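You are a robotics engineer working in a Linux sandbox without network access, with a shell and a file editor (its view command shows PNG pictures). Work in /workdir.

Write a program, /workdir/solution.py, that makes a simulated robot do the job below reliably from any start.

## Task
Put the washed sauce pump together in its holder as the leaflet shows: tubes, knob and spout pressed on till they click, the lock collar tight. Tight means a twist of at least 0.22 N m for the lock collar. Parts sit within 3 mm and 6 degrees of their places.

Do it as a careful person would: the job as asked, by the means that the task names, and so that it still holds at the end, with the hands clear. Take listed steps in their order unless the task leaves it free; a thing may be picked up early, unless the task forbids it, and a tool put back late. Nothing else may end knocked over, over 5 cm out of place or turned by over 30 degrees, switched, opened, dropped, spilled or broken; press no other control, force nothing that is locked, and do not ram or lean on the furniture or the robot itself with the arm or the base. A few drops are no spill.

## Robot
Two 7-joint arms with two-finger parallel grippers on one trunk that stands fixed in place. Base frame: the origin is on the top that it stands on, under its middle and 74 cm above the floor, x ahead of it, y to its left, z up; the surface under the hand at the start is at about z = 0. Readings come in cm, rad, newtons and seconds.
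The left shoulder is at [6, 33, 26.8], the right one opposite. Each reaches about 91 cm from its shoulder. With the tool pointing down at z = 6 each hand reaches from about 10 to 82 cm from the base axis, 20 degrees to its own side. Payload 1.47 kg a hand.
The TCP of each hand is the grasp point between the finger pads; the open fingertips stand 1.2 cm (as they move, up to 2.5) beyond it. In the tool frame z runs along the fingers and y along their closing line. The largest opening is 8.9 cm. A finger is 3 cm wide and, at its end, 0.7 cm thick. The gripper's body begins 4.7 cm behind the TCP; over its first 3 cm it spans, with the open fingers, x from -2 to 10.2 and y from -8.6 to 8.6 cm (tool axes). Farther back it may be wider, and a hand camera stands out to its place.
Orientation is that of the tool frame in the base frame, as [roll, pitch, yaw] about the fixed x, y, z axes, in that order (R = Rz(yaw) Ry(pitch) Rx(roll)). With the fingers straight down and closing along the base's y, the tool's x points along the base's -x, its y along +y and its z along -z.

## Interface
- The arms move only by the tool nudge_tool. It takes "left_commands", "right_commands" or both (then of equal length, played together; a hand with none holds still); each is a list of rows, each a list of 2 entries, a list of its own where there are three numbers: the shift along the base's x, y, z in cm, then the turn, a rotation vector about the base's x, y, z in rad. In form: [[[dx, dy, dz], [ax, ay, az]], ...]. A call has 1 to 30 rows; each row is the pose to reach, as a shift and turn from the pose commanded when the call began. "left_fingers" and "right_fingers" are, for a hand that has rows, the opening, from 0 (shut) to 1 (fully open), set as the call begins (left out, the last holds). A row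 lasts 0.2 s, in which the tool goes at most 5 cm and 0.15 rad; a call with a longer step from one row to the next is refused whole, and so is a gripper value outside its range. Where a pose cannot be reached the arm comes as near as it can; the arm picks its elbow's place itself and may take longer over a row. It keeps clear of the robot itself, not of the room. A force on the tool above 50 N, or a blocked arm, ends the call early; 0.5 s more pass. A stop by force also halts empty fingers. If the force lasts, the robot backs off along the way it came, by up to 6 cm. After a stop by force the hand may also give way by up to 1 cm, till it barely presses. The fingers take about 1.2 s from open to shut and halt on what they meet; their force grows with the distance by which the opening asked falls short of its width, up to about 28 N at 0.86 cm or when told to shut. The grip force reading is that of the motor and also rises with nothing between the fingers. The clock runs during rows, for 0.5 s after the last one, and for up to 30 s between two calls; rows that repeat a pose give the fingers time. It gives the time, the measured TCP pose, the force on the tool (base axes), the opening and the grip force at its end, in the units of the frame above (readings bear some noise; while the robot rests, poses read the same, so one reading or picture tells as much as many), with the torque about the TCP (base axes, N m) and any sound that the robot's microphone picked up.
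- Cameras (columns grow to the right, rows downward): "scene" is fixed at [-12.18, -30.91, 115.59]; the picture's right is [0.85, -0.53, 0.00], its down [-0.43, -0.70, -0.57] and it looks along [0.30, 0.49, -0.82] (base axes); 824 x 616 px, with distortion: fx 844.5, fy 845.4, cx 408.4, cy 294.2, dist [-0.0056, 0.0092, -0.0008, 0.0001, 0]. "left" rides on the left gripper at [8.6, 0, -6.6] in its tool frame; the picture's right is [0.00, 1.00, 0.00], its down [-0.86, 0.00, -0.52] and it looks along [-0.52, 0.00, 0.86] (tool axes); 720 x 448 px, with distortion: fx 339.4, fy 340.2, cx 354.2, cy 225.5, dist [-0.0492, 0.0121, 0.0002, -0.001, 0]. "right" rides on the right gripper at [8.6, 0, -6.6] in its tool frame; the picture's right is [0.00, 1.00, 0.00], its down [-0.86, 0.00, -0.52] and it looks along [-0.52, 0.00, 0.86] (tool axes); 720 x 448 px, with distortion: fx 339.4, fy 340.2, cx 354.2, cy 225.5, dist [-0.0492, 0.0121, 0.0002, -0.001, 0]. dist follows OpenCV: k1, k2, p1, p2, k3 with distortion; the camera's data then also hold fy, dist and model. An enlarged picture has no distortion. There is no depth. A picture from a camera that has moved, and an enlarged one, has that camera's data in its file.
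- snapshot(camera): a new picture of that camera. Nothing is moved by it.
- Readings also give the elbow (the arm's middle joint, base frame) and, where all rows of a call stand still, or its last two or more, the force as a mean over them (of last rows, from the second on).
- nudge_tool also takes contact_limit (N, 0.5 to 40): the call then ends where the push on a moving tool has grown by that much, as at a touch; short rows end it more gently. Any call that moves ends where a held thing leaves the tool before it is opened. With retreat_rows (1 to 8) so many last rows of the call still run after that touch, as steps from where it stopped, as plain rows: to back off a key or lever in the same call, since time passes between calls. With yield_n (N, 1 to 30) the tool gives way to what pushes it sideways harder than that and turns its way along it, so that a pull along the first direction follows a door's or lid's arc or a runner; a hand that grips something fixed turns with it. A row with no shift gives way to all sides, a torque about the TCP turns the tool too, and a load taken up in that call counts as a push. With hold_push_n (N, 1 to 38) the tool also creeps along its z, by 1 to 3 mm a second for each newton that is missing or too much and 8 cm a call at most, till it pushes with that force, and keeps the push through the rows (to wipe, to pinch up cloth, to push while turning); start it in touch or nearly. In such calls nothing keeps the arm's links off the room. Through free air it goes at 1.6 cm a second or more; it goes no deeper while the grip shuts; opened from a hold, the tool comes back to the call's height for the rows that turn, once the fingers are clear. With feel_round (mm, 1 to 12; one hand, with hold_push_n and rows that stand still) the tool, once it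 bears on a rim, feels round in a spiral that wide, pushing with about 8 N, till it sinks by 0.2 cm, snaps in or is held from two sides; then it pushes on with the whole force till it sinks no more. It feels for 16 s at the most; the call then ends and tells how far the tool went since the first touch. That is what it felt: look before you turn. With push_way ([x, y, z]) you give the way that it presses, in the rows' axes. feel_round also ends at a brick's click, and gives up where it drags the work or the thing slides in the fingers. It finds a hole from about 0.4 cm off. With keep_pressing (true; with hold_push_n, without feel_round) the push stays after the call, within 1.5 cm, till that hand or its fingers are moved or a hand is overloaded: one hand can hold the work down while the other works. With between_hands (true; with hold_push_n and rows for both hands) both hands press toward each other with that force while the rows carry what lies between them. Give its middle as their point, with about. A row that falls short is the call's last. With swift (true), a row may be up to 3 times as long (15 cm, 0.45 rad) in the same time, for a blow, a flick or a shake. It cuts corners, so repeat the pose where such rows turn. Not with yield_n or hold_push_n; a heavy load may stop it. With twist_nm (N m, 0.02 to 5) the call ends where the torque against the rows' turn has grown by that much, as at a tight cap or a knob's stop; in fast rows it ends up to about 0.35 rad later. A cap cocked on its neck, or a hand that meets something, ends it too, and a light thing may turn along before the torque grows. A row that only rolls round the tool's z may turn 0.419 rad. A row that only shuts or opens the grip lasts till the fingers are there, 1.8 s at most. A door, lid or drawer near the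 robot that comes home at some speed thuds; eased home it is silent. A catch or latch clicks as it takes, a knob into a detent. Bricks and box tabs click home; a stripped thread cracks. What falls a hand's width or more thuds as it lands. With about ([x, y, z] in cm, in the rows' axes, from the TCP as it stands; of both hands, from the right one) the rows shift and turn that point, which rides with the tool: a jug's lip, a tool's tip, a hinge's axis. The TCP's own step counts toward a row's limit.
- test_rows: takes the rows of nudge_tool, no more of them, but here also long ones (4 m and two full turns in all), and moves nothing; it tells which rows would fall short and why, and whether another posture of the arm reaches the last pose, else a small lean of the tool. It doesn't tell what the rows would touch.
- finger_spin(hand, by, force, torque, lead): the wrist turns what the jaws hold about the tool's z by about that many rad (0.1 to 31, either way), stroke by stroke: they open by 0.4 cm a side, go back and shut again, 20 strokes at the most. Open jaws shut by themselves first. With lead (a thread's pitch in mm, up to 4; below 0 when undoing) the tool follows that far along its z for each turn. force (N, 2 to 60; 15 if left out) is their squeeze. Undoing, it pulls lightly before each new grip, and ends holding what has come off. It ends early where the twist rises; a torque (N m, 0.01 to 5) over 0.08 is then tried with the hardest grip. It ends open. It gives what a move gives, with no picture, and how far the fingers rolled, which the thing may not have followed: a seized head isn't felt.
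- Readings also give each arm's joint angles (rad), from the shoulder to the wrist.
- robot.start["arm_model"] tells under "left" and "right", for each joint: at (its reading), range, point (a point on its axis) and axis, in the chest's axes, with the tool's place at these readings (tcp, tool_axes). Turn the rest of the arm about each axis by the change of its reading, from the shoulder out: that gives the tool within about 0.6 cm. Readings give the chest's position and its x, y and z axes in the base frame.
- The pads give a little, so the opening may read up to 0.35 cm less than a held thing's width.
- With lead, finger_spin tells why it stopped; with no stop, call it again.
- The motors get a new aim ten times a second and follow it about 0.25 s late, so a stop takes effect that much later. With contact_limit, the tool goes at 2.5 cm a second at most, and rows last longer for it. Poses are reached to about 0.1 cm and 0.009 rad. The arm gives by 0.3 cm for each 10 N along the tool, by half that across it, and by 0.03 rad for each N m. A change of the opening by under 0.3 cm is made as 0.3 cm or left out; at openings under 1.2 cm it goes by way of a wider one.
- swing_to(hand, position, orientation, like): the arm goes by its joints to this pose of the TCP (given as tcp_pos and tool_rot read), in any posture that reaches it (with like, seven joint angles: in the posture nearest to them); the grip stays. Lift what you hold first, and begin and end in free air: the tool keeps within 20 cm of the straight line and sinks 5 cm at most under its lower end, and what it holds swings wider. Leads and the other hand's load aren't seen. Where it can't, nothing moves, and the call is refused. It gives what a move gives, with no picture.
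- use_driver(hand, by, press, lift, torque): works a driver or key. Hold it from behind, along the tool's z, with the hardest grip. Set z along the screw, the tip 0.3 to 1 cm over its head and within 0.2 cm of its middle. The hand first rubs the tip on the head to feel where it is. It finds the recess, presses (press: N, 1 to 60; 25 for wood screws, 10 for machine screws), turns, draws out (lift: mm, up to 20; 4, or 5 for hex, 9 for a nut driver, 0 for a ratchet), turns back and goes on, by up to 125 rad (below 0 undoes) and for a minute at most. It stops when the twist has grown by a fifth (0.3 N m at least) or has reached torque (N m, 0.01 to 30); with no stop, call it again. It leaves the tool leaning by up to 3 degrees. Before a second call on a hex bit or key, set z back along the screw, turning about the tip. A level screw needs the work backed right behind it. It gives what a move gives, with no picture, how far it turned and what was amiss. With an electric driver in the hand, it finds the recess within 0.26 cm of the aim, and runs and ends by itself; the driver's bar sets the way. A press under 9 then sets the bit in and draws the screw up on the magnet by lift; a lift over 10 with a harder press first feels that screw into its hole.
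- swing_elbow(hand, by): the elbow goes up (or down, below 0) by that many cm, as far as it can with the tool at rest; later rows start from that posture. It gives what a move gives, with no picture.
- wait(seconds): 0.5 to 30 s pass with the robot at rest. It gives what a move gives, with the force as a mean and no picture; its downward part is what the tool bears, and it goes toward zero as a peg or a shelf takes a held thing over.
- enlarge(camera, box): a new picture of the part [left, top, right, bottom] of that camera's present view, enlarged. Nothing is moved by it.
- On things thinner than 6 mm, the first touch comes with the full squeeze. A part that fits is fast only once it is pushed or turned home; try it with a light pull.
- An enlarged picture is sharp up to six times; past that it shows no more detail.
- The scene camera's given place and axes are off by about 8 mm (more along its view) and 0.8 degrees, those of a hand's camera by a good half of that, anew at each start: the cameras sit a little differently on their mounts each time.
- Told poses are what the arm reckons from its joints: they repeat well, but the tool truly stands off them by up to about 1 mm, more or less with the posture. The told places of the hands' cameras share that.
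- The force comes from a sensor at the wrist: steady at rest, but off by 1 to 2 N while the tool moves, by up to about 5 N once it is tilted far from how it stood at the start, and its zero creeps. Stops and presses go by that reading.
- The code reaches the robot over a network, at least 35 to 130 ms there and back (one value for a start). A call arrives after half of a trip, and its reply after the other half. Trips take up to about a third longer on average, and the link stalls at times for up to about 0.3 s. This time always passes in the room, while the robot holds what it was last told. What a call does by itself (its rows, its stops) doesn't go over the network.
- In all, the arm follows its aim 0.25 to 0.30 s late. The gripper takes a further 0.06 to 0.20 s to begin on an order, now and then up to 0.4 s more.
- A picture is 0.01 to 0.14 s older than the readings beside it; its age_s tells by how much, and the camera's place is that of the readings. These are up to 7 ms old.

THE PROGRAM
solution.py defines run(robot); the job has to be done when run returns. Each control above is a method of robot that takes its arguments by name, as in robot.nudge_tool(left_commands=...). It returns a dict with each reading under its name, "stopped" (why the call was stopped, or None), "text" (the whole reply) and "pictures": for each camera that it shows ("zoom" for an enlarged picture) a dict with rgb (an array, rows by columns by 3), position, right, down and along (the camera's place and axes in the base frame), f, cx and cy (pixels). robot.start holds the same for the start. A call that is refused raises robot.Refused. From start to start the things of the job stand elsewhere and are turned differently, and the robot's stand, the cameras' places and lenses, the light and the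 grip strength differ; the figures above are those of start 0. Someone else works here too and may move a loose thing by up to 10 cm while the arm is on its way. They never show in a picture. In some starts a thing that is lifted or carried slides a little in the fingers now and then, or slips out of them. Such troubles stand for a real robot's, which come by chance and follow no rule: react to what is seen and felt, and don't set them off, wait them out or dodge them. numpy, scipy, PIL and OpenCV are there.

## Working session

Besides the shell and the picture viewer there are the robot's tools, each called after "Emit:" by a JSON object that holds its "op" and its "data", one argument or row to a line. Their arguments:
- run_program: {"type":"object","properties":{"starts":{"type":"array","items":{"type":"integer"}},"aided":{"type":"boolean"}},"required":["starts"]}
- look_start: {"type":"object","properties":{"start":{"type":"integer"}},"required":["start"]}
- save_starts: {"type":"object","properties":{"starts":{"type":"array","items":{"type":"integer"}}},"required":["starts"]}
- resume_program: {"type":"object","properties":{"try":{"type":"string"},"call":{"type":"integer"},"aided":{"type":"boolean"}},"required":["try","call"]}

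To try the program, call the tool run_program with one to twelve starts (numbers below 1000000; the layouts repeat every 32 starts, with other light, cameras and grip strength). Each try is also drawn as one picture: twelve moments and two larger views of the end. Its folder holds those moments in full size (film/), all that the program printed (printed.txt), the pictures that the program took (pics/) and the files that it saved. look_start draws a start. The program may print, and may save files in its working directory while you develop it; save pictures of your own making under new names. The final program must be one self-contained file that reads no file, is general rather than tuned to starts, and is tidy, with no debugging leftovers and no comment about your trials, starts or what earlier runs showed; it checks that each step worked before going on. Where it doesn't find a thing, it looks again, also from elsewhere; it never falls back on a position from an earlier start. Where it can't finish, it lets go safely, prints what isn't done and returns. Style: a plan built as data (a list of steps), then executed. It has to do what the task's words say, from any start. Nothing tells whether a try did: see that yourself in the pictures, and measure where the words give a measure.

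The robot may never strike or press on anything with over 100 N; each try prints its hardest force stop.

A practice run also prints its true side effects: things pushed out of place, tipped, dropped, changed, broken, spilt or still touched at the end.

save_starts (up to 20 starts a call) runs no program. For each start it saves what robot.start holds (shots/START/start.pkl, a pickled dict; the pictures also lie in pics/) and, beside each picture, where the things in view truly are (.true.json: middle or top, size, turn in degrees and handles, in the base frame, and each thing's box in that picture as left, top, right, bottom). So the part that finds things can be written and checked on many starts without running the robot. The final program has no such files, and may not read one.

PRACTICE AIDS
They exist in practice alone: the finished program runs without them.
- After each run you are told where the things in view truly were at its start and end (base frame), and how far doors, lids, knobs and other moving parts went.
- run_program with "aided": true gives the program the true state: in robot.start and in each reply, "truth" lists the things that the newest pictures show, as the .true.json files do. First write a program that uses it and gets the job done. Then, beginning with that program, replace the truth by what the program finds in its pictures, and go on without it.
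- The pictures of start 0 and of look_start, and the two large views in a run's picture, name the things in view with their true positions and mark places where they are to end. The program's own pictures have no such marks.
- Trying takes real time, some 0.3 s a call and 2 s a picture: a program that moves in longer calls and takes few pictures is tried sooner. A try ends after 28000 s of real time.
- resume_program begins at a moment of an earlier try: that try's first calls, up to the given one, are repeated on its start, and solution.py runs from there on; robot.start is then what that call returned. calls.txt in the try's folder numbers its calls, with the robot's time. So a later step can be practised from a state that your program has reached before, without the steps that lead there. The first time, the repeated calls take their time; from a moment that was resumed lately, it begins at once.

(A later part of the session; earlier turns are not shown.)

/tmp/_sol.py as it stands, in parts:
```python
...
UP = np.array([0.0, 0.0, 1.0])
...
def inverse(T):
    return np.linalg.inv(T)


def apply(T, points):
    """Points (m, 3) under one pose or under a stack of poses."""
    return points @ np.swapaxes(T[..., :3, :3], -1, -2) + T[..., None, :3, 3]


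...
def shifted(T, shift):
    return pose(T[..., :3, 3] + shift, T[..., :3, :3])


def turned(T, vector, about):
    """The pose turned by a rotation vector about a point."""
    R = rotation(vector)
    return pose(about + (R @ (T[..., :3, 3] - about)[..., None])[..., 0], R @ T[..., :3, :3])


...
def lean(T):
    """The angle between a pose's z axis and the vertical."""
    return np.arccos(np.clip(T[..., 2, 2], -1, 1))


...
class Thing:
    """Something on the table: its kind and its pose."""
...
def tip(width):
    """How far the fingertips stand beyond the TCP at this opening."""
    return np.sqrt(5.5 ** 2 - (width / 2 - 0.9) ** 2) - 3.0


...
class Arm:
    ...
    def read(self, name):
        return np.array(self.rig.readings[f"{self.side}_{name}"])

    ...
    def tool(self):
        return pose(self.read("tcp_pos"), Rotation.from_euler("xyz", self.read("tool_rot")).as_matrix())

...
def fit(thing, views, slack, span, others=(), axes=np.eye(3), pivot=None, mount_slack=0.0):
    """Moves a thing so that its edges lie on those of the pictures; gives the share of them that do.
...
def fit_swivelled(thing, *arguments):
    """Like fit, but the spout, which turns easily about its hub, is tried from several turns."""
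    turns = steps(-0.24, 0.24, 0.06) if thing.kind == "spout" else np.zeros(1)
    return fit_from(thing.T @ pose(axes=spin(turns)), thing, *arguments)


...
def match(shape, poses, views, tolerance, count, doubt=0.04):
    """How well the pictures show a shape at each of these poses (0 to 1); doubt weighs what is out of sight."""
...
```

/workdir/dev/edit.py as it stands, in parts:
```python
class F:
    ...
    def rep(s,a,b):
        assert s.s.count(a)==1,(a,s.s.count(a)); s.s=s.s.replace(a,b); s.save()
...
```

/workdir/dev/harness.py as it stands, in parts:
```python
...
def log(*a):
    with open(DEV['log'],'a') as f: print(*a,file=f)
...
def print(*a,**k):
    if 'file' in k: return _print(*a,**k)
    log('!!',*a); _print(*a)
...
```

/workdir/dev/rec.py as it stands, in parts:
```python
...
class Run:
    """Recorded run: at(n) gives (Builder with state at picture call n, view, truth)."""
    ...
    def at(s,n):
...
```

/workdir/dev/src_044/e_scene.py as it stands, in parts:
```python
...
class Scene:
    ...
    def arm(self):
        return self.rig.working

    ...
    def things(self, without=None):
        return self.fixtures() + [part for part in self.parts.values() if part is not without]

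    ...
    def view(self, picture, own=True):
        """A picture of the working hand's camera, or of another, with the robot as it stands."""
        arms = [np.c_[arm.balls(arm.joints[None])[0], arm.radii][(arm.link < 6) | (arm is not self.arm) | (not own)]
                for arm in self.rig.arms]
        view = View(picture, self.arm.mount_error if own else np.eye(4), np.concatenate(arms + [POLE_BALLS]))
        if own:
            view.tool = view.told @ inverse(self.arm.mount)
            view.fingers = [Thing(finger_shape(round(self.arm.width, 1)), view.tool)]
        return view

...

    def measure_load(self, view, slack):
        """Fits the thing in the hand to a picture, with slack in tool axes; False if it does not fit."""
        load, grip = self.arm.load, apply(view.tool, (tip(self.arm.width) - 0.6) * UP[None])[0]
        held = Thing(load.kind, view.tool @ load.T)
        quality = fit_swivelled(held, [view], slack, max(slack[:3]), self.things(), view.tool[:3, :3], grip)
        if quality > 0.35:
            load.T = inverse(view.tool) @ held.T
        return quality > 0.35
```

```bash
cd /workdir; cat src/d_vision.py; cat dev/align.py dev/slides.py
```

```text
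# ---------------------------------------------------------------- pictures

SLANTS = 8          # edges are sorted into so many directions
CELL = 4            # pixels to a cell of the maps of colours and of what is in the way


def ramp(value, low, high):
    return np.clip((value - low) / (high - low), 0, 1)


def colour_maps(rgb):
    """For each colour, how well each pixel fits it (0 to 1), with the table taken as white."""
    image = cv2.resize(rgb, None, fx=0.5, fy=0.5, interpolation=cv2.INTER_AREA).astype(np.float32) + 4
    pale = image[-largest(-image) > 0.72 * largest(image)]
    pale = pale[pale[:, 1] >= np.percentile(pale[:, 1], 35)] if len(pale) else np.full((1, 3), 200)
    image /= np.median(pale, 0)
    light = largest(image)
    r, g, b = np.moveaxis(image, 2, 0) / (light + 0.08)
    maps = {"red": ramp(r - np.maximum(g, b), 0.15, 0.35), "green": ramp(g - np.maximum(r, b), 0.06, 0.2),
            "yellow": ramp(np.minimum(r, g) - b, 0.06, 0.16) * ramp(light, 0.45, 0.7),
            "blue": ramp(b - r, 0.17, 0.35)}
    maps["steel"] = 1 - np.maximum.reduce(list(maps.values()))
    maps.update({name: cv2.dilate(maps[name], np.ones((2, 2))) for name in ("red", "green", "yellow")})
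    maps["black"] = maps["steel"] * ramp(light, 0.8, 0.6)
    return {name: (255 * fits).astype(np.uint8) for name, fits in maps.items()}


def edge_maps(image):
    """For each direction and then for any, how many quarter pixels each pixel lies from such an edge."""
    dx, dy = (cv2.Sobel(image, cv2.CV_16S, *order) for order in ((1, 0), (0, 1)))
    best = (dx.astype(np.float32) ** 2 + dy.astype(np.float32) ** 2).argmax(2)[..., None]
    dx, dy = (np.take_along_axis(d, best, 2)[..., 0] for d in (dx, dy))
    floor = max(3.5 * np.median(np.hypot(dx, dy)), 0.11 * np.median(image))
    edges = cv2.Canny(dx, dy, floor, 1.8 * floor, L2gradient=True) > 0
    slant = np.arctan2(dx, -dy) * SLANTS / np.pi
    maps = [~edges | (np.abs((slant - k + SLANTS / 2) % SLANTS - SLANTS / 2) > 0.85) for k in range(SLANTS)] + [~edges]
    return np.array([(4 * cv2.distanceTransform(m.astype(np.uint8), cv2.DIST_L2, 3).clip(0, 63)).astype(np.uint8)
                     for m in maps])


def camera_pose(picture):
    axes = Rotation.from_matrix(np.transpose([picture[name] for name in ("right", "down", "along")]))
    return pose(picture["position"], axes.as_matrix())


class View:
    """A picture, made ready for matching shapes to it; balls (x, y, z, radius) stand for the robot."""

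    def __init__(self, picture, mount_error, balls):
        rgb = np.ascontiguousarray(picture["rgb"])
        self.size = np.array(rgb.shape[1::-1])
        self.f, self.centre = np.array([picture["f"], picture.get("fy", picture["f"])]), (picture["cx"], picture["cy"])
        if picture.get("dist") is not None:
            K = np.array([[self.f[0], 0, self.centre[0]], [0, self.f[1], self.centre[1]], [0, 0, 1]])
            rgb = cv2.undistort(rgb, K, np.array(picture["dist"], float))
        self.told, self.mount_error = camera_pose(picture), mount_error
        self.balls, self.fingers, self.tool = balls, [], None
        self.image = cv2.GaussianBlur(rgb, (0, 0), 0.8)
        self.colours, self.edges = colour_maps(rgb), edge_maps(self.image)
        busy = cv2.blur((self.edges[SLANTS] < 4).astype(np.float32), (2 * round(self.f[0] / 90) + 1,) * 2)[::2, ::2]
        self.colours["coil"] = (self.colours["steel"] * ramp(busy, 0.1, 0.3)).astype(np.uint8)
        self.drawn, self.ranges = {}, None

    @property
    def camera(self):
        return self.told @ self.mount_error

    def pixels(self, points):
        """For points in the camera's frame, their pixels and whether they lie in the picture."""
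        depth = np.maximum(points[..., 2], 1)
        u, v = (points[..., k] / depth * float(self.f[k]) + float(self.centre[k]) for k in (0, 1))
        return u, v, (points[..., 2] > 1) & (u > 1) & (v > 1) & (u < self.size[0] - 3) & (v < self.size[1] - 3)

    def robot_ranges(self, rays, limit=np.inf):
        """How many of their lengths rays from the camera go until they meet the robot."""
        eye, lengths = self.camera[:3, 3], np.linalg.norm(rays, axis=1)
        ways, radii = (self.balls[:, :3] - eye).astype(np.float32), self.balls[:, 3].astype(np.float32)
        along = unit(rays).astype(np.float32) @ ways.T
        hit = (along > 0) & (np.sum(ways ** 2, 1) - along ** 2 < radii ** 2)
        met = np.where(hit, along - radii / 2, np.inf).min(1, initial=np.inf) / lengths
        return np.min([met] + [thing.trace(eye, rays, limit) for thing in self.fingers], 0)

    def draw(self, things):
        """Notes how far off the robot and these things are in each cell of the picture."""
        v, u = np.mgrid[CELL / 2:self.size[1] + CELL / 2:CELL, CELL / 2:self.size[0] + CELL / 2:CELL]
        rays = np.c_[(np.c_[u.ravel(), v.ravel()] - self.centre) / self.f, np.ones(u.size)] @ self.camera[:3, :3].T
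        drawn, self.drawn = self.drawn, {}
        for thing in (None, *things):
            key = thing and (thing.kind, thing.T.tobytes(), self.mount_error.tobytes())
            if key not in drawn:
                ranges = thing.trace(self.camera[:3, 3], rays) if thing else self.robot_ranges(rays)
                drawn[key] = ranges.astype(np.float16)
            self.drawn[key] = drawn[key]
        self.ranges = np.min(list(self.drawn.values()), 0).astype(np.float32).reshape(u.shape)

    def sample(self, points):
        """For points in the camera's frame, their whole pixels and whether they can be seen."""
        u, v, seen = self.pixels(points)
        u, v = ((w + 0.5).astype(np.int32) * seen for w in (u, v))
        return u, v, seen & (points[..., 2] < self.ranges.take(v // CELL * self.ranges.shape[1] + u // CELL) + 0.4)

    def evidence(self, shape, poses, tolerance, count):
        """For poses of a shape: the sum and the weight of the votes of its edges, and of its colours."""
        relative = (inverse(self.camera) @ poses).astype(np.float32)
        R, origin = relative[:, :3, :3], relative[:, None, :3, 3]
        places, tangents, facing = shape.outline(-(origin @ R)[:, 0], count)
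        places, tangents = apply(relative, places), tangents @ np.swapaxes(R, 1, 2)
        u, v, seen = self.sample(places)
        du, dv = (tangents[..., k] - places[..., k] / np.maximum(places[..., 2], 1) * tangents[..., 2] for k in (0, 1))
        slant = np.rint(np.arctan2(dv, du) * (SLANTS / np.pi)).astype(np.int32)
        width = 4 * np.hypot(1.2, tolerance * self.f[0] / np.maximum(origin[..., 2], 5), dtype=np.float32)
        pixel, area = v * int(self.size[0]) + u, int(self.size.prod())
        along, across = (1 / (1 + (self.edges.take((slant + k & SLANTS - 1) * area + pixel) / width) ** 2)
                         for k in (0, SLANTS // 2))
        weight = (seen & facing) * np.minimum(np.abs(du) + np.abs(dv), 1)
        votes = [(weight * (along - 0.35 * across)).sum(1), weight.sum(1), 0, 0]
        for colour, points in shape.paints:
            u, v, seen = self.sample(apply(relative, points))
            votes[2] += (self.colours[colour][v // 2, u // 2] * seen).sum(1) / 255
            votes[3] += seen.sum(1)
        return np.array(np.broadcast_arrays(*votes))

    def outline(self, thing, others):
        """The places and tangents of those edge points of a thing that are in sight, in its own frame."""
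        camera = self.camera
        eye = camera[:3, 3]
        places, tangents, seen = (found[0] for found in thing.shape.outline(local(thing.T, eye)[None]))
        rays = apply(thing.T, places) - eye
        seen &= self.pixels(rays @ camera[:3, :3])[2]
        seen &= np.abs(np.sum(unit(rays) * (tangents @ thing.T[:3, :3].T), 1)) < 0.95
        seen[seen] = self.robot_ranges(rays[seen], 1) > 1
        for other in (thing, *others) if seen.any() else ():
            seen[seen] = other.trace(eye, rays[seen], 1) > 1
        return places[seen], tangents[seen]

    def offsets(self, places, tangents, span):
        """For edge points: the direction across the edge, how far off that way (within about span)
        the picture has an edge, how clear that is, and the size of a pixel there."""
        camera = self.camera
        across = unit(np.cross(places - camera[:3, 3], tangents))
        pixel = local(camera, places)[:, 2] / self.f[0]
        reach = np.hypot(span, 1.5 * pixel)
        marks = np.linspace(-2, 2, 1 + 2 * int(np.clip(np.mean(2.5 * reach / pixel), 5, 40)))
        lines = places[:, None] + (reach[:, None] * marks)[..., None] * across[:, None]
        profile = 0
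        for along in (-0.07, 0, 0.07):
            u, v, _ = self.pixels(local(camera, lines + along * tangents[:, None]).astype(np.float32))
            profile += cv2.remap(self.image, u, v, cv2.INTER_LINEAR, borderMode=cv2.BORDER_REPLICATE) / 3
        slope = np.linalg.norm(np.gradient(profile, marks[1] - marks[0], axis=1), axis=2) * (pixel / reach)[:, None]
        left, middle, right = slope[:, :-2], slope[:, 1:-1], slope[:, 2:]
        faint = (2.5 + 0.028 * profile[:, 1:-1, 1]) * max(1, 0.5 + 2.5 * span)
        clearness = (middle >= np.maximum(left, right)) * middle ** 2 / (middle ** 2 + faint ** 2)
        peak = np.arange(len(places)), (clearness * np.exp(-marks[1:-1] ** 2 / 2)).argmax(1)
        between = 0.5 * (left - right)[peak] / np.minimum((left - 2 * middle + right)[peak], -1e-6)
        offset = reach * (marks[1:-1][peak[1]] + between.clip(-0.5, 0.5) * (marks[1] - marks[0]))
        return across, offset, clearness[peak], pixel


def nudged(T, twist, about):
    return shifted(turned(T, twist[..., 3:], about), twist[..., :3])


def fit(thing, views, slack, span, others=(), axes=np.eye(3), pivot=None, mount_slack=0.0):
    """Moves a thing so that its edges lie on those of the pictures; gives the share of them that do.

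    slack is how far it is expected to shift along and turn about the given axes.  With
    mount_slack the error of the camera's mount, which the views share, is fitted as well."""
    start, mount = thing.T, views[0].mount_error.copy()
    pivot = thing.middle if pivot is None else pivot
    scales, x = np.r_[slack, np.broadcast_to(mount_slack, 6)], np.zeros(12)
    spans = np.geomspace(span, 0.05, 3 + int(np.log2(span / 0.05)))
    for span in spans:
        if span in spans[[0, -2]]:
            outlines = [(view, *view.outline(thing, others)) for view in views]
        rows = [np.zeros((0, 15))]
        for view, places, tangents in (outline for outline in outlines if len(outline[1])):
            places = apply(thing.T, places)
            across, offset, clearness, pixel = view.offsets(places, tangents @ thing.T[:3, :3].T, span)
            eye, R = view.camera[:3, 3], view.camera[:3, :3]
            rows.append(np.c_[across @ axes, np.cross(places - pivot, across) @ axes, -across @ R,
                              -np.cross(places - eye, across) @ R, offset, clearness, np.hypot(0.02, 0.5 * pixel)])
        rows = np.concatenate(rows)
        J, (offset, clearness, noise) = rows[:, :12] * scales, rows[:, 12:].T
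        step = np.zeros(12)
        for _ in range(4):
            weight = 0.15 * clearness / noise ** 2 / (1 + ((offset - J @ step) / np.hypot(span / 2, noise)) ** 2) ** 2
            step = np.linalg.solve(J.T * weight @ J + np.eye(12), J.T * weight @ offset - x)
        x += step
        twists = (x * scales).reshape(4, 3)
        thing.T = nudged(start, (twists[:2] @ axes.T).ravel(), pivot)
        views[0].mount_error[:] = mount @ pose(twists[2], rotation(twists[3]))
    return np.sum(clearness / (1 + ((offset - J @ step) / (2 * noise)) ** 4)) / (len(rows) + 5)


def fit_from(starts, thing, *arguments, **options):
    """Like fit, but tried from several poses."""
    tries = [Thing(thing.kind, start) for start in starts]
    qualities = [fit(tried, *arguments, **options) for tried in tries]
    thing.T = tries[np.argmax(qualities)].T
    return max(qualities)


def fit_swivelled(thing, *arguments):
    """Like fit, but the spout, which turns easily about its hub, is tried from several turns."""
    turns = steps(-0.24, 0.24, 0.06) if thing.kind == "spout" else np.zeros(1)
    return fit_from(thing.T @ pose(axes=spin(turns)), thing, *arguments)


# ---------------------------------------------------------------- finding things

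# The ways in which a part can lie on the table, as turns about its x and then about y (degrees).
RESTS = {
    "ball": ((0, 0),), "barrel": ((0, 0), (0, 87), (0, 180)), "tube": ((0, 0), (0, 93), (0, 180)),
    "spring": ((0, 0), (0, 90)), "plunger": ((0, 0), (0, 96)), "cover": ((0, 0),),
    "collar": ((0, 0), (0, 90), (0, 180)), "ring": ((0, 0), (0, 90)),
    "knob": ((0, 0), (0, 63), (0, 90), (0, 180)), "spout": ((0, 0), (90, 9), (-90, 9), (180, 4)),
}


def rests(kind):
    """The poses in which a part lies on the table, with the middle of its main solid over the origin."""
    shape = SHAPES[kind]
    axes = Rotation.from_euler("xy", RESTS[kind], degrees=True).as_matrix()
    core = (shape.solids[0].low + shape.solids[0].high) / 2
    return pose(-(axes @ core) * [1, 1, 0] - apply(pose(axes=axes), shape.skin(0.3))[..., 2].min(1)[:, None] * UP, axes)


def match(shape, poses, views, tolerance, count, doubt=0.04):
    """How well the pictures show a shape at each of these poses (0 to 1); doubt weighs what is out of sight."""
    votes, middles = np.zeros((4, len(poses))), apply(poses, shape.middle[None])[:, 0]
    for view in views:
        u, v, _ = view.pixels(points := local(view.camera, middles))
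        margin = 0.5 * shape.reach * view.f[0] / points[:, 2].clip(3)
        within = np.flatnonzero((points[:, 2] > 3) & (np.abs(np.c_[u, v] - view.size / 2)
                                                     < view.size / 2 + margin[:, None]).all(1))
        for chunk in np.array_split(within, 1 + len(within) * count // 30000) if len(within) else ():
            votes[:, chunk] += view.evidence(shape, poses[chunk], tolerance, count)
    doubt *= np.sqrt(len(views))
    colour = votes[2] / (votes[3] + doubt * 16) if shape.paints else 1
    count = min(count, shape.edge_count)
    return votes[0] / (votes[1] + doubt * count) * (0.15 + 0.85 * colour ** 2)


def hints(colour, points, views):
    """For points, the share of the views that show that colour and an edge close by."""
    votes, seeing = np.zeros(len(points)), np.zeros(len(points))
    for view in views:
        u, v, seen = view.sample(seen_as := local(view.camera, points))
        width = view.f[0] / np.median(seen_as[seen, 2]) if seen.any() else 1
        near = cv2.dilate(view.colours[colour], np.ones((int(0.5 * width) + 1,) * 2))[v // 2, u // 2] / 255
        votes += seen * near * (view.edges[SLANTS, v, u] < min(250, 4 * 1.7 * width))
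        seeing += seen
    return votes / (seeing + 0.2)


def distinct(kind, poses, scores, count, apart):
    """The best poses that differ from each other."""
    ends = {"ball": [], "ring": [], "spring": [], "cover": [(4, 0, 0)], "spout": [(4, 0, 0), (0, 0, 0)]}
    marks = apply(poses, np.array([SHAPES[kind].middle, *ends.get(kind, [(0, 0, 0)])])).reshape(len(poses), -1)
    chosen, left = [], np.argsort(-scores)[:100 * count]
    while len(left) and len(chosen) < count:
        chosen.append(left[0])
        left = left[np.linalg.norm(marks[left] - marks[left[0]], axis=1) > apart]
    return poses[chosen]


def climb(kind, poses, rate, spread, freedom=np.ones(6)):
    """The few best poses that random steps, ever smaller, lead to from the best of these."""
    shape = SHAPES[kind]
    poses = distinct(kind, poses, rate(poses, 0.8 * spread, 36), 70, 2 * spread)
    freedom = freedom / np.repeat([1, max(0.8 * shape.reach, 2.5)], 3)
    for keep in (50, 36, 24, 16, 10, 7, 5, 4):
        twists = RANDOM.normal(size=(len(poses), 36, 6)) * RANDOM.uniform(0.2, 1.2, (len(poses), 36, 1))
        twists[:, 0] = 0
        tries = nudged(poses[:, None], spread * freedom * twists, apply(poses, shape.middle[None]))
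        scores = rate(tries.reshape(-1, 4, 4), 0.7 * spread, 110).reshape(len(poses), -1)
        poses = distinct(kind, tries[np.arange(len(poses)), scores.argmax(1)], scores.max(1), keep, 0.8)
        spread *= 0.78
    return poses


def place_fixture(kind, views, middles, yaws, spread, blur):
    """The likeliest pose of a thing that stands flat on the table, in views that disagree by about blur."""
    def rate(poses, tolerance, count):
        return match(SHAPES[kind], poses, views, max(tolerance, blur), 2 * count, doubt=0.8)

    guesses = pose(middles[:, None], spin(yaws)).reshape(-1, 4, 4) @ pose(-SHAPES[kind].middle * [1, 1, 0])
    poses = climb(kind, guesses, rate, spread, np.array([1, 1, 0, 0, 0, 1]))
    return Thing(kind, poses[0]), rate(poses[:1], blur, 200)[0]


def first_guesses(kind, views, region, reliefs):
    """Poses of a part, lying in each of its ways, wherever in the region the pictures hint at it."""
    shape, guesses = SHAPES[kind], []
    core = (shape.solids[0].low + shape.solids[0].high) / 2
    spots = region(np.clip(0.2 * shape.reach, 0.45, 1.0))
    tops = [relief.top(spots, 0.8).clip(None, 3)[:, None] for relief in reliefs]
    places = np.r_[spots + tops[0] * UP, (spots + tops[1] * UP)[(tops[1] > tops[0] + 0.3)[:, 0]]]
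    for rest in rests(kind):
        likely = places[hints(shape.solids[0].colour, places + apply(rest, core[None]), views) > 0.5]
        turns = spin(ROUND if kind in ("cover", "spout") or 0.1 < lean(rest) < 3 else ROUND[:1])
        level = (pose(likely[:, None], turns) @ rest).reshape(-1, 4, 4)
        leaning = level[RANDOM.integers(len(level), size=min(8 * len(level), 6000))] if len(level) else level
        twists = RANDOM.normal((0, 0, 0.3, 0, 0, 0), (0.3, 0.3, 0.4, 0.35, 0.35, 0.1), (len(leaning), 6))
        guesses += [level, nudged(leaning, twists, apply(leaning, core[None])[:, 0])]
    return np.concatenate(guesses)


def search(kind, views, region, fixed, others):
    """The likeliest place of a part in a region, and a score for it (0 to 1).

    fixed are the things that it may lie on but not under, others the rest of the known things."""
    shape, ground, everything = SHAPES[kind], Relief(fixed), Relief(fixed + others)
    hull = scatter(shape.skin(0.3), 40)
    inner = shape.middle + 0.8 * (hull - shape.middle)
    for view in views:
        view.draw(fixed + others)

    def rate(poses, tolerance, count):
        scores = match(shape, poses, views, tolerance, count)
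        best = np.argsort(-scores)[:6000]
        points, middles = apply(poses[best], hull), apply(poses[best], shape.middle[None])[:, 0]
        sunk, afloat = -ground.gap(points, 0.1) - 0.2 - tolerance, everything.gap(points, 0.4) - 0.2
        faults = 0.06 * sunk.clip(0, 5) + 0.04 * afloat.clip(0)
        for other in others:
            apart = np.linalg.norm(middles - other.middle, axis=1)
            near = np.flatnonzero(apart < shape.reach + other.shape.reach)
            inside = other.shape.depth(local(other.T, apply(poses[best[near]], inner))) > -0.1
            faults[near] += 0.5 * inside.mean(1) + (apart[near] < 0.9) * (other.kind == kind)
        rated = np.full(len(poses), -9.0)
        rated[best] = scores[best] - faults
        return rated

    guesses = first_guesses(kind, views, region, (ground, everything))
    if not len(guesses):
        return None, 0
    poses = climb(kind, guesses, rate, np.clip(0.15 * shape.reach, 0.45, 0.75))
    scores = rate(poses, 0.07, 300)
    things = [Thing(kind, T) for T in poses[scores >= scores.max() - 0.12]]
    qualities = np.array([refine(thing, views, everything, fixed + others) for thing in things])
    scores = (rate(np.array([thing.T for thing in things]), 0.06, 400) + qualities) / 2
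    return things[scores.argmax()], scores.max()


def clash(thing, others):
    """How deep a thing reaches into others."""
    points = thing.points(0.3)
    return max(other.shape.depth(local(other.T, points)).max() for other in others)


def refine(thing, views, relief, others, span=0.2):
    """Fits a lying part to the pictures: flat on the table or the rack, unless they show it to be propped up."""
    free, turn = Thing(thing.kind, thing.T), 0.25 / max(thing.shape.reach, 2.5)
    best = fit(free, views, [span, span, 0.2, turn, turn, turn], span, others)
    sunk = -free.points(0.3)[:, 2].min()
    if sunk > 0.1:
        sight = np.mean([view.camera[:3, 3] for view in views], 0) - free.middle
        free.T = shifted(free.T, sunk * (sight / sight[2] if len(views) == 1 else UP))
        best = fit(free, views, [span, span, 0, turn / 2, turn / 2, turn], span, others)
    if thing.kind == "ball":
        free.T = pose(free.middle - free.shape.middle)
    thing.T, ways = free.T, rests(thing.kind)
    up = free.T[2, :3]
    if thing.kind in ("cover", "spout"):
        ups = ways[:, 2, :3]
    else:
        ups = ways[:, 2, :3] @ spin(azimuth(-up)).T
    nearest = ups[np.argmax(ups @ up)]
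    level = Thing(thing.kind, turned(free.T, tipping(free.T[:3, :3] @ nearest, UP), free.middle))
    lowest = level.points(0.3)[:, 2].min()
    floor = min((0, RACK), key=lambda z: abs(z - lowest))
    if abs(lowest - floor) < 0.45 and nearest @ up > 0.98:
        level.T = shifted(level.T, (floor - lowest) * UP)
        quality = fit(level, views, [span, span, 0, 0, 0, turn], span, others)
        points = level.points(0.3)
        likely = (np.abs(relief.top(points, 0.3) - floor).max() < 0.1
                  or np.abs(points - free.points(0.3))[:, 2].max() < 0.22)
        if (quality > best - (0.2 if likely else 0.05) and relief.gap(points, 0.1) < 0.9
                and clash(level, others) < max(0.25, clash(free, others) + 0.1)):
            thing.T, best = level.T, quality
    thing.T = shifted(thing.T, max(0, -thing.points(0.3)[:, 2].min()) * UP)
    return best
"""true misalignment after each line-up = err_guide - err_load + (view.tool - arm.tool)"""
import sys,re,collections; sys.path.insert(0,'/workdir/dev')
from rec import *; import lib
S=lib.load(); np.set_printoptions(precision=2,suppress=True,linewidth=170)
from scipy.spatial.transform import Rotation
tool=lambda r:S.pose(r['left_tcp_pos'],Rotation.from_euler('xyz',r['left_tool_rot']).as_matrix())
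fixed='--fixed' in sys.argv; rows=collections.defaultdict(list)
for d in [a for a in sys.argv[1:] if a[0]!='-']:
    R=list(stream(d+'/replies.pkl')); mount=S.inverse(tool(R[0]))@S.camera_pose(R[0]['pictures']['left']); errs=[]; seen=set()
    for l in open(d+'/log.txt'):
        m=re.match(r'(\d+) (enlarge|snapshot)',l)
        if m: n=int(m.group(1)); errs={}
        m=re.match(r'  fit (\w+) q (\S+).* err \[(.*?)\]',l)
        if m and isinstance(errs,dict) and float(m.group(2))>errs.get(m.group(1),(0,))[0]: errs[m.group(1)]=(float(m.group(2)),np.array(m.group(3).split(),float))
        m=re.match(r'  LINEUP (\w+)( \d)?',l)
        if m and m.group(0) not in seen and len(errs)>1 and m.group(1) not in('cover','spout','ball'):
            seen.add(m.group(0)); k=m.group(1); g=[x for x in errs if x!=k][0]; p=R[n][1]['pictures']; p=p.get('zoom') or p['left']
            D=0*np.zeros(3) if fixed else (S.camera_pose(p)@S.inverse(mount))[:3,3]-tool(R[n-1][1])[:3,3]
            rows[k].append(np.r_[(errs[g][1]-errs[k][1]+D)[:2],D[:2],errs[g][1][:2]])
for k,v in rows.items():
    v=np.array(v); print(f'{k:8s}',len(v),'miss mean',v[:,:2].mean(0),'rms',np.sqrt((v[:,:2]**2).mean(0)),'without D rms',np.sqrt(((v[:,:2]-v[:,2:4])**2).mean(0)),'D rms',np.sqrt((v[:,2:4]**2).mean(0)),'guide err rms',np.sqrt((v[:,4:]**2).mean(0)))
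import sys,re,numpy as np
np.set_printoptions(precision=1,suppress=True)
tot=0
for d in sys.argv[1:]:
    try: L=open(d+'/log.txt').read().splitlines()
    except: continue
    held=None; first=False; w=0
    for l in L:
        if 'APPROACH' in l and 'None' not in l: held=(l.split()[1],float(l.split()[4]),l.split()[2])
        m=re.match(r'(\d+) t\d+ .* p \S+ \S+ (\S+) r .* w ([\d.]+)',l)
        if m: w=float(m.group(3)); n=m.group(1); z=m.group(2)
        if re.match(r'\d+ (enlarge|snapshot)',l): first=True
        m=re.match(r'  fit (\w+) q (\S+) moved \[(.*?)\] .* lean (\S+) err \[(.*?)\] tilt (\d+)',l)
        if m and first and held and m.group(1)==held[0] and abs(w-held[1])<0.3:
            first=False; tot+=1; e=np.array(m.group(5).split(),float)-np.array(m.group(3).split(),float)
            if abs(e[2])>0.35 or np.abs(e[:2]).max()>0.6: print(d[-12:],n,held,'q',m.group(2),'off',e,'lean',m.group(4),'tilt',m.group(6))
print(tot)
```

```bash
cd /workdir; cat dev/harness.py; cat dev/rec.py dev/lib.py dev/build.sh dev/x.sh; python dev/slides.py runs/04[2-4]*; ls runs | tail -30
```

```text
# ======== dev harness
import pickle,time,traceback
np.set_printoptions(precision=2,suppress=True,linewidth=200)
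NAMES={'valve ball':'ball','return spring':'spring','plunger':'plunger','pump cover':'cover','portion ring':'ring','outlet tube':'tube','lock collar':'collar','red knob':'knob','swivel spout':'spout','pump barrel':'barrel','valve foot':'foot'}
DEV=dict(log='log.txt',truth=[],spy=None)
def log(*a):
    with open(DEV['log'],'a') as f: print(*a,file=f)
def _pack(r):
    r=dict(r)
    if r.get('pictures'): r['pictures']={n:{**p,'rgb':cv2.imencode('.png',p['rgb'])[1]} for n,p in r['pictures'].items()}
    return r
class Spy:
    def __init__(s,robot,record=True):
        s.r=robot; s.start=robot.start; s.Refused=robot.Refused; s.n=0; DEV['spy']=s
        s.out=open('replies.pkl','wb') if record else None
        if s.out: pickle.dump(_pack(robot.start),s.out)
    def __getattr__(s,name):
        def f(**k):
            s.n+=1
            try: r=getattr(s.r,name)(**k)
            except s.r.Refused as e:
                if s.out: pickle.dump((name,str(e)),s.out); s.out.flush()
                log(s.n,name,'REFUSED',str(e)[:200]); raise
            if s.out: pickle.dump((name,_pack(r)),s.out); s.out.flush()
            if r.get('truth'): DEV['truth']=r['truth']
            h='right' if 'right_commands' in k or k.get('hand')=='right' else 'left'
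            opt=' '.join(f"{a.split('_')[-1]}={round(b,2) if isinstance(b,float) else b}" for a,b in k.items() if 'commands' not in a and a not in('position','orientation','like','hand'))
            if name=='wait': pass
            elif h+'_tcp_pos' in r:
                extra={a:str(b)[:80] for a,b in r.items() if a not in('stopped','text','t','truth','pictures','chest position','chest axes') and not a.startswith(('left_','right_')) and 'joints allow' not in a and 'so far' not in a and 'stopped in' not in a}
                st=(r['stopped'] or '').replace('the force on the tool changed by as much as was asked','touch').replace('stopped in ','').replace(' (left hand)','').split(';')[0][:70]
                log(s.n,f"t{r['t']:.0f}",name[:2]+h[0],len(k.get(h+'_commands',())),opt,'p',*r[h+'_tcp_pos'],'r',*r[h+'_tool_rot'],'F',*r[h+'_force'],'M',*r[h+'_wrist_torque'],'w',r[h+'_grip_width'],st,extra or '')
            elif name=='test_rows':
                if 'every row' not in r['text']: log(s.n,'test',h,r['text'][:200].replace('\n',' '))
            else: log(s.n,name,opt)
            return r
        return f
def _vs(thing):
    c=[t for t in DEV['truth'] if NAMES.get(t['name'])==thing.kind]
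    s=f"{thing.middle} lean {np.degrees(lean(thing.T)):.1f}"
    if not c: return s
    t=min(c,key=lambda t:np.linalg.norm(t['centre']-thing.middle))
    return s+f" err {thing.middle-t['centre']} tilt {t['tilt']}"
def _wrap(owner,name,after):
    old=getattr(owner,name)
    def new(*a,**k):
        r=old(*a,**k); after(r,*a,**k); return r
    setattr(owner,name,new)
_search,_fit=search,fit
def search(kind,*a):
    DEV['quiet']=True; th,sc=_search(kind,*a); DEV['quiet']=False
    log('  SEARCH',kind,f'{sc:.2f}',th and _vs(th)); return th,sc
def fit(thing,views,slack,*a,**k):
    T0=thing.T; m0=thing.middle; q=_fit(thing,views,slack,*a,**k)
    if len(views)==1 and np.any(slack): log('  fit',thing.kind,f'q {q:.2f} moved',thing.middle-m0,np.degrees(turn_between(T0,thing.T)).round(1),'at',_vs(thing))
    return q
_wrap(Scene,'shown',lambda r,s,p,v:log('  shown',p.kind,f'{r[0]:.2f} sight {r[1]:.2f} views {len(v)}'))
_wrap(Scene,'calibrate',lambda r,s,v:log('  CALIB',r,len(v),s.station.T[:3,3],s.arm.mount_error[:3,3],len(s.leaflets)))
_wrap(Handler,'approach',lambda r,s,p,fit_:log('  APPROACH',p.kind,fit_,r and f'w {r.width:.1f} open {r.opening:.1f} tilt {np.degrees(np.pi-lean(p.T@r.T)):.0f}'))
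_wrap(Builder,'lower',lambda r,s,st,*a:log('  LOWER',st.part,r,f'height {s.height(st):.2f}','held',s.arm.held.T[:2,3],'trim',s.trim))
_wrap(Builder,'line_up',lambda r,s,st:log('  LINEUP',st.part,s.trim,'held',s.arm.held.T[:3,3],'targets',*[(s.way(st,m+.3)@s.arm.load.T)[:2,3] for _,m in st.onto],'load y',round(s.arm.load.T[1,3],2)))
_carry=Builder.carry_out
def _carry_out(s,step):
    DEV['step']=step.action+' '+step.part; log(f'== {step.action} {step.part} call {DEV["spy"].n} cpu {time.process_time():.0f}'); return _carry(s,step)
Builder.carry_out=_carry_out
_print=print
def print(*a,**k):
    if 'file' in k: return _print(*a,**k)
    log('!!',*a); _print(*a)
_run=run
def run(robot):
    try: _run(Spy(robot))
    except Exception: log('CRASH',traceback.format_exc()); raise
    log(f'END cpu {time.process_time():.0f}')
def _dump(view,s,*a,**k):
    with open(DEV.get('states','states.pkl'),'ab') as f:
        pickle.dump(dict(n=DEV['spy'].n,parts={n:(p.kind,p.T) for n,p in s.parts.items()},built=set(s.built),station=s.station.T,foot=s.foot.T,leaflets=[l.T for l in s.leaflets],
                         load=s.arm.load and (s.arm.load.kind,s.arm.load.T),mount_error=s.arm.mount_error.copy(),step=DEV.get('step'),aim=s.arm.aim),f)
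_wrap(Scene,'picture',_dump)
_tool_for=Builder.tool_for
def _skew(s,step,height):   # TEST: put the spout on askew
    T=_tool_for(s,step,height)
    return turned(T,0.15*UP,s.scene.seat(step.part)[:3,3]) if step.part=='spout' and SKEW else T
Builder.tool_for=_skew
SKEW=False
_wrap(Builder,'off_the_rim',lambda r,s,st:log('  RIM',st.part,r[:2],f'height {s.height(st):.2f}','held',s.arm.held.T[:2,3]))
_wrap(Scene,'fit_mount',lambda r,s,v:log('  MOUNT',s.arm.side,s.arm.calibrated,len(v),r[:3,3],s.arm.mount_error[:3,3]))
import pickle,cv2,glob,numpy as np
def stream(p):
    with open(p,'rb') as f:
        while True:
            try: yield pickle.load(f)
            except (EOFError,pickle.UnpicklingError): return
def unpack(r):
    if isinstance(r,dict) and r.get('pictures'): r=dict(r); r['pictures']={n:{**p,'rgb':cv2.imdecode(p['rgb'],1)} for n,p in r['pictures'].items()}
    return r
def rdir(s): return sorted(glob.glob(f'/workdir/runs/*_start{s}'))[-1] if str(s).isdigit() else s
class Replay:
    class Refused(Exception): pass
    def __init__(s,d): s.it=stream(d+'/replies.pkl'); s.start=unpack(next(s.it))
    def __getattr__(s,name):
        def f(**k):
            n,r=next(s.it); assert n==name,(n,name)
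            if isinstance(r,str): raise s.Refused(r)
            return unpack(r)
        return f
class Run:
    """Recorded run: at(n) gives (Builder with state at picture call n, view, truth)."""
    def __init__(s,start,S):
        s.d=rdir(start); s.R=list(stream(s.d+'/replies.pkl')); s.states={x['n']:x for x in stream(s.d+'/states.pkl')}; s.S=S
    def at(s,n):
        S=s.S; st=s.states[n]
        class Rb: start=unpack(s.R[0])
        B=S.Builder(Rb); sc=B.scene
        for k in (*range(1,12),n-1):
            if isinstance(s.R[k][1],dict): B.rig.readings.update({a:b for a,b in s.R[k][1].items() if a!='pictures'})
        sc.station,sc.foot=S.Thing('station',st['station']),S.Thing('foot',st['foot']); sc.leaflets=[S.Thing('leaflet',T) for T in st['leaflets']]
        sc.parts={k:S.Thing(*p) for k,p in st['parts'].items()}; sc.built=set(st['built']); sc.arm.mount_error[:]=st['mount_error']
        B.arm.load=st['load'] and S.Thing(*st['load']); B.arm.aim=st['aim']
        r=unpack(s.R[n][1]); return B,sc.view(list(r['pictures'].values())[0]),r.get('truth')
import glob,sys,os,types,pickle,json
def load(files=None,extra=''):
    src=''.join(open(f).read() for f in (files or sorted(glob.glob('/workdir/src/[a-z]_*.py'))))+extra
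    open('/tmp/_sol.py','w').write(src)
    m=types.ModuleType('sol'); sys.modules['sol']=m; exec(compile(src,'/tmp/_sol.py','exec'),m.__dict__); return m
cd /workdir; cat src/[a-z]_*.py dev/harness.py > solution.py; python -m py_compile solution.py && python -m pyflakes solution.py 2>/dev/null | grep -v redefinition | head
# build solution.py for an experiment: bash dev/x.sh file.py
cd /workdir; cat src/[a-z]_*.py dev/harness.py dev/resume.py $1 > solution.py; python -m py_compile solution.py
044_start211 732 ('spout', 2.8, 'False') q 0.62 off [ 0.   0.1 -0.7] lean 89.5 tilt 90
044_start211 772 ('spout', 2.8, 'True') q 0.33 off [0.2 0.7 0.1] lean 0.3 tilt 1
044_start211 777 ('spout', 2.8, 'True') q 0.41 off [-0.6  0.1  0. ] lean 0.4 tilt 1
044_start212 679 ('spout', 2.8, 'True') q 0.39 off [-0.7  0.2  0. ] lean 0.4 tilt 0
044_start213 399 ('spring', 2.5, 'True') q 0.58 off [0.1 0.  0.5] lean 0.6 tilt 0
044_start213 752 ('spout', 2.8, 'True') q 0.44 off [-0.1  0.6  0.1] lean 0.2 tilt 0
044_start213 757 ('spout', 2.8, 'True') q 0.42 off [-0.6  0.1  0. ] lean 0.2 tilt 0
044_start214 315 ('spout', 2.8, 'False') q 0.62 off [0.7 0.1 0. ] lean 0.3 tilt 0
044_start214 701 ('spout', 2.8, 'True') q 0.37 off [-0.8  0.2  0. ] lean 0.2 tilt 1
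044_start215 733 ('spout', 2.8, 'True') q 0.46 off [-0.6 -0.2 -0.1] lean 0.1 tilt 0
044_start215 738 ('spout', 2.8, 'True') q 0.38 off [-0.7  0.1 -0. ] lean 0.2 tilt 0
044_start216 350 ('spout', 2.8, 'False') q 0.38 off [0.2 0.1 0.7] lean 90.7 tilt 89
044_start216 372 ('spout', 2.8, 'False') q 0.46 off [-0.8 -0.2 -0.1] lean 5.9 tilt 4
044_start216 439 ('tube', 1.6, 'True') q 0.18 off [0.1 1.2 2.3] lean 0.9 tilt 15
044_start216 443 ('tube', 1.6, 'True') q 0.16 off [-0.9  0.4  2.2] lean 1.5 tilt 13
044_start216 882 ('spout', 2.8, 'True') q 0.34 off [-0.6 -0.4 -0.1] lean 0.4 tilt 0
044_start216 887 ('spout', 2.8, 'True') q 0.42 off [-0.8  0.2 -0.1] lean 0.2 tilt 1
190
031_start199
031_start200
031_start201
032_start197
033_start197
034_start200
035_start200
036_start200
037_start200
038_start200
039_start202
039_start203
039_start204
039_start205
039_start206
039_start207
039_start208
039_start209
039_start210
039_start229
040_start207
041_start207
042_start203
043_start210
044_start211
044_start212
044_start213
044_start214
044_start215
044_start216
```

```bash
cd /workdir; grep -n -A28 "^43[0-2] " runs/044_start216/log.txt | cut -c1-210 | sed -n 1,50p; python dev/slides.py runs/039_start206 | grep -v spout
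```

```text
453:430 enlarge camera=left box=[198, 120, 492, 303]
454-  fit tube q 0.70 moved [ 0.03 -0.09  0.02] [ 0.   0.1 -0. ] at [44.56 17.51  6.82] lean 0.1 err [0.06 0.01 0.02] tilt 0
455-  fit tube q 0.68 moved [-0.  0.  0.] [ 0. -0.  0.] at [44.56 17.51  6.8 ] lean 0.0 err [0.06 0.01 0.  ] tilt 0
456-  shown tube 0.54 sight 0.62 views 1
457:431 t657 nul 2 limit=4 p 44.6 17.53 13.79 r -3.14 -0.005 1.567 F -0.2 -0.1 -0.2 M 0.02 -0.04 0.0 w 3.55  
458:432 t659 nul 7 limit=4 p 44.59 17.49 11.22 r -3.14 -0.005 1.567 F -0.1 -0.2 -0.1 M 0.04 -0.03 0.01 w 3.55  
459-433 t660 nul 1 fingers=0.07 p 44.61 17.53 11.34 r -3.138 -0.005 1.567 F -0.4 0.0 0.0 M 0.01 0.01 0.01 w 1.6  
460-435 enlarge camera=left box=[102, 151, 578, 447]
461-  fit tube q 0.61 moved [ 0.15 -0.07 -0.  ] [ 0.2 -0.   0.2] at [44.67 17.65  6.76] lean 0.3 err [ 0.07  0.15 -0.04] tilt 1
462-436 t663 nul 2  p 44.57 17.54 13.84 r -3.14 -0.005 1.567 F 0.0 0.0 -1.1 M 0.01 -0.02 0.01 w 1.6  
463-438 t670 nul 30  p 27.19 -1.54 19.07 r -3.142 -0.012 -1.568 F -0.1 -0.1 -1.0 M 0.01 -0.04 0.01 w 1.6  
464-439 t671 nul 1  p 27.16 -1.51 17.66 r -3.142 -0.01 -1.568 F -0.1 -0.2 -0.7 M 0.04 -0.04 0.01 w 1.6  
465-441 enlarge camera=left box=[83, 122, 606, 447]
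466-  fit tube q 0.18 moved [-0.02 -0.01  0.13] [-0.3  0.   0. ] at [27.19 -1.41 13.21] lean 0.9 err [0.09 1.19 2.41] tilt 15
467-  fit tube q 0.20 moved [-0.04 -0.06 -0.87] [-6.2  0.3  2.3] at [27.16 -1.46 12.22] lean 6.8 err [0.06 1.14 1.42] tilt 15
468-!! press on (tube): the tube does not sit in the fingers as it should
469-== press_on tube call 441 cpu 93
470-443 t679 nul 26  p 22.51 -14.26 12.99 r 3.14 -0.014 -0.408 F -1.8 1.2 16.2 M 0.17 0.01 0.02 w 1.6  
471-445 enlarge camera=left box=[110, 152, 584, 447]
472-  fit tube q 0.16 moved [ 0.02 -0.03  0.02] [-0.2 -0.7  0. ] at [ 22.59 -14.2    8.45] lean 1.5 err [-0.91  0.4   2.25] tilt 13
473-446 t681 nul 1  p 22.51 -14.35 12.96 r 3.138 -0.018 -0.408 F -2.0 1.3 21.1 M 0.21 -0.05 0.03 w 1.6  
474-447 t682 nul 10 limit=2.5 p 22.63 -14.39 12.81 r 3.138 -0.019 -0.407 F -0.2 -0.2 -0.8 M 0.04 -0.05 0.01 w 1.6 row 3: touch 
475-448 t683 nul 1 fingers=0.36 p 22.64 -14.4 12.93 r 3.138 -0.019 -0.407 F -0.1 -0.2 -0.1 M 0.04 -0.04 -0.01 w 3.2  
476-449 t685 nul 3  p 22.57 -14.34 19.45 r 3.136 -0.019 -0.407 F -0.1 -0.3 -0.3 M 0.05 -0.03 0.0 w 3.2  
477-451 enlarge camera=left box=[218, 122, 466, 276]
478-  fit tube q 0.21 moved [-0.07  0.05 -0.01] [ 1.6 -0.8 -0. ] at [ 22.21 -13.88   5.99] lean 1.8 err [-2.29  1.22 -0.01] tilt 0
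479-  fit tube q 0.22 moved [0.19 0.1  0.  ] [ 0. -0.  0.] at [ 22.41 -13.78   6.  ] lean 0.0 err [-2.09  1.32  0.  ] tilt 0
480-  shown tube 0.21 sight 0.62 views 1
481-!! press on (tube): the tube is not where it was
482-== press_on tube call 451 cpu 94
483-452 t688 nul 3  p 22.59 -14.36 29.55 r 3.136 -0.019 -0.407 F 0.0 -0.3 -0.4 M 0.03 -0.03 0.01 w 3.2  
484-453 t689 nul 1 fingers=1.0 p 22.59 -14.37 29.62 r 3.136 -0.019 -0.407 F -0.2 -0.1 -0.1 M 0.01 -0.05 0.01 w 8.85  
485-455 t694 nul 21  p 45.99 29.63 31.12 r -3.14 0.0 -2.778 F -0.5 -0.3 -0.2 M 0.03 -0.1 0.0 w 8.89  
486-457 snapshot camera=left
039_start206 171 ('plunger', 1.0, 'False') q 0.24 off [ 1.2 -0.3  2.4] lean 3.1 tilt 7
039_start206 574 ('ring', 2.6, 'True') q 0.67 off [-0.   0.1 -0.4] lean 0.9 tilt 0
32
```

```bash
cd /workdir; cat > /tmp/ed.py <<'EOF'
import sys; sys.path.insert(0,'/workdir/dev')
from edit import F
f=F('e_scene.py')
f.rep('''        if own:
            view.tool = view.told @ inverse(self.arm.mount)
''','''        if own:
            view.told[:3, 3] = (self.arm.tool @ self.arm.mount)[:3, 3]      # so that eye and fingers agree
            view.tool = view.told @ inverse(self.arm.mount)
''')
f.rep('''    def measure_load(self, view, slack):
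        """Fits the thing in the hand to a picture, with slack in tool axes; False if it does not fit."""
        load, grip = self.arm.load, apply(view.tool, (tip(self.arm.width) - 0.6) * UP[None])[0]
        held = Thing(load.kind, view.tool @ load.T)
        quality = fit_swivelled(held, [view], slack, max(slack[:3]), self.things(), view.tool[:3, :3], grip)
        if quality > 0.35:
            load.T = inverse(view.tool) @ held.T
        return quality > 0.35
''','''    def measure_load(self, view, slack, slides=((0, 0),), least=0.35):
        """Fits the thing in the hand to a picture, with slack in tool axes; False if it does not fit.

        It is tried as having slid down and tipped between the fingers by each of the slides."""
        load, axes = self.arm.load, view.tool[:3, :3]
        grip = apply(view.tool, (tip(self.arm.width) - 0.6) * UP[None])[0]
        tries = [Thing(load.kind, turned(shifted(view.tool @ load.T, -down * UP), tipped * axes[:, 1], grip))
                 for down, tipped in slides]
        qualities = [fit_swivelled(held, [view], slack, max(slack[:3]), self.things(), axes, grip) for held in tries]
        if max(qualities) > least:
            load.T = inverse(view.tool) @ tries[np.argmax(qualities)].T
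        return max(qualities) > least
''')
EOF
python /tmp/ed.py; cat dev/edit.py; cat > dev/slidtest.py <<'EOF'
"""fallback of measure_load at recorded set-down pictures"""
import sys,re,itertools,time; sys.path.insert(0,'/workdir/dev')
from rec import *; import lib
S=lib.load(); np.set_printoptions(precision=2,suppress=True,linewidth=170)
NAMES={'valve ball':'ball','return spring':'spring','plunger':'plunger','pump cover':'cover','portion ring':'ring','outlet tube':'tube','lock collar':'collar','red knob':'knob','swivel spout':'spout','pump barrel':'barrel','valve foot':'foot'}
SL=tuple(itertools.product((0,1.2,2.4),(-0.2,0,0.2)))
tot=0
for d in sys.argv[1:]:
    L=open(d+'/log.txt').read().splitlines(); run=None
    for i,l in enumerate(L):
        m=re.match(r'(\d+) (enlarge|snapshot)',l)
        if not m: continue
        j=i+1; qs=[]
        while j<len(L) and L[j].startswith('  fit'): qs.append(float(L[j].split()[3])); j+=1
        if not qs or j+1>=len(L) or 'limit=2.5' not in L[j+1] or not re.match(r'\d+ t',L[j]): continue
        tot+=1
        if max(qs)>0.35: continue
        run=run or Run(d,S); n=int(m.group(1)); B,view,truth=run.at(n)
        B.rig.working=B.rig.left
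        t0=time.time(); old=S.fit_swivelled; Q=[]
        S.fit_swivelled=lambda *a:(Q.append(old(*a)),Q[-1])[1]
        before=B.arm.held.middle
        ok=B.scene.measure_load(view,[0.4,0.05,0.6,0.01,0.12,0.05],SL,0.0); S.fit_swivelled=old
        h=B.arm.held; c=[t for t in truth or [] if NAMES.get(t['name'])==h.kind]
        t=min(c,key=lambda t:np.linalg.norm(t['centre']-h.middle)) if c else None
        print(d[-12:],n,h.kind,'q0',max(qs),'Q',np.array(Q),'err before',t and before-t['centre'],'after',t and h.middle-t['centre'],f'lean {np.degrees(S.lean(h.T)):.0f}',t and t['tilt'],f'{time.time()-t0:.1f}s')
print(tot)
EOF
python dev/slidtest.py runs/031* runs/039* runs/044*
```

```text
class F:
    def __init__(s,p): s.p='/workdir/src/'+p; s.s=open(s.p).read()
    def rep(s,a,b):
        assert s.s.count(a)==1,(a,s.s.count(a)); s.s=s.s.replace(a,b); s.save()
    def between(s,a,b,new):
        assert s.s.count(a)==1,(a,s.s.count(a))
        i=s.s.index(a); j=len(s.s) if b is None else s.s.index(b,i+1); s.s=s.s[:i]+new+s.s[j:]; s.save()
    def save(s): open(s.p,'w').write(s.s)
039_start206 173 plunger q0 0.24 Q [0.26 0.31 0.32 0.29 0.41 0.39 0.41 0.35 0.28] err before [ 1.16 -0.46  2.35] after [ 0.71 -0.32 -0.98] lean 6 7 0.1s
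044_start216 445 tube q0 0.16 Q [0.33 0.21 0.27 0.24 0.2  0.31 0.27 0.28 0.57] err before [-1.1   0.22  2.25] after [-0.21 -0.1  -0.02] lean 13 13 0.1s
139
```

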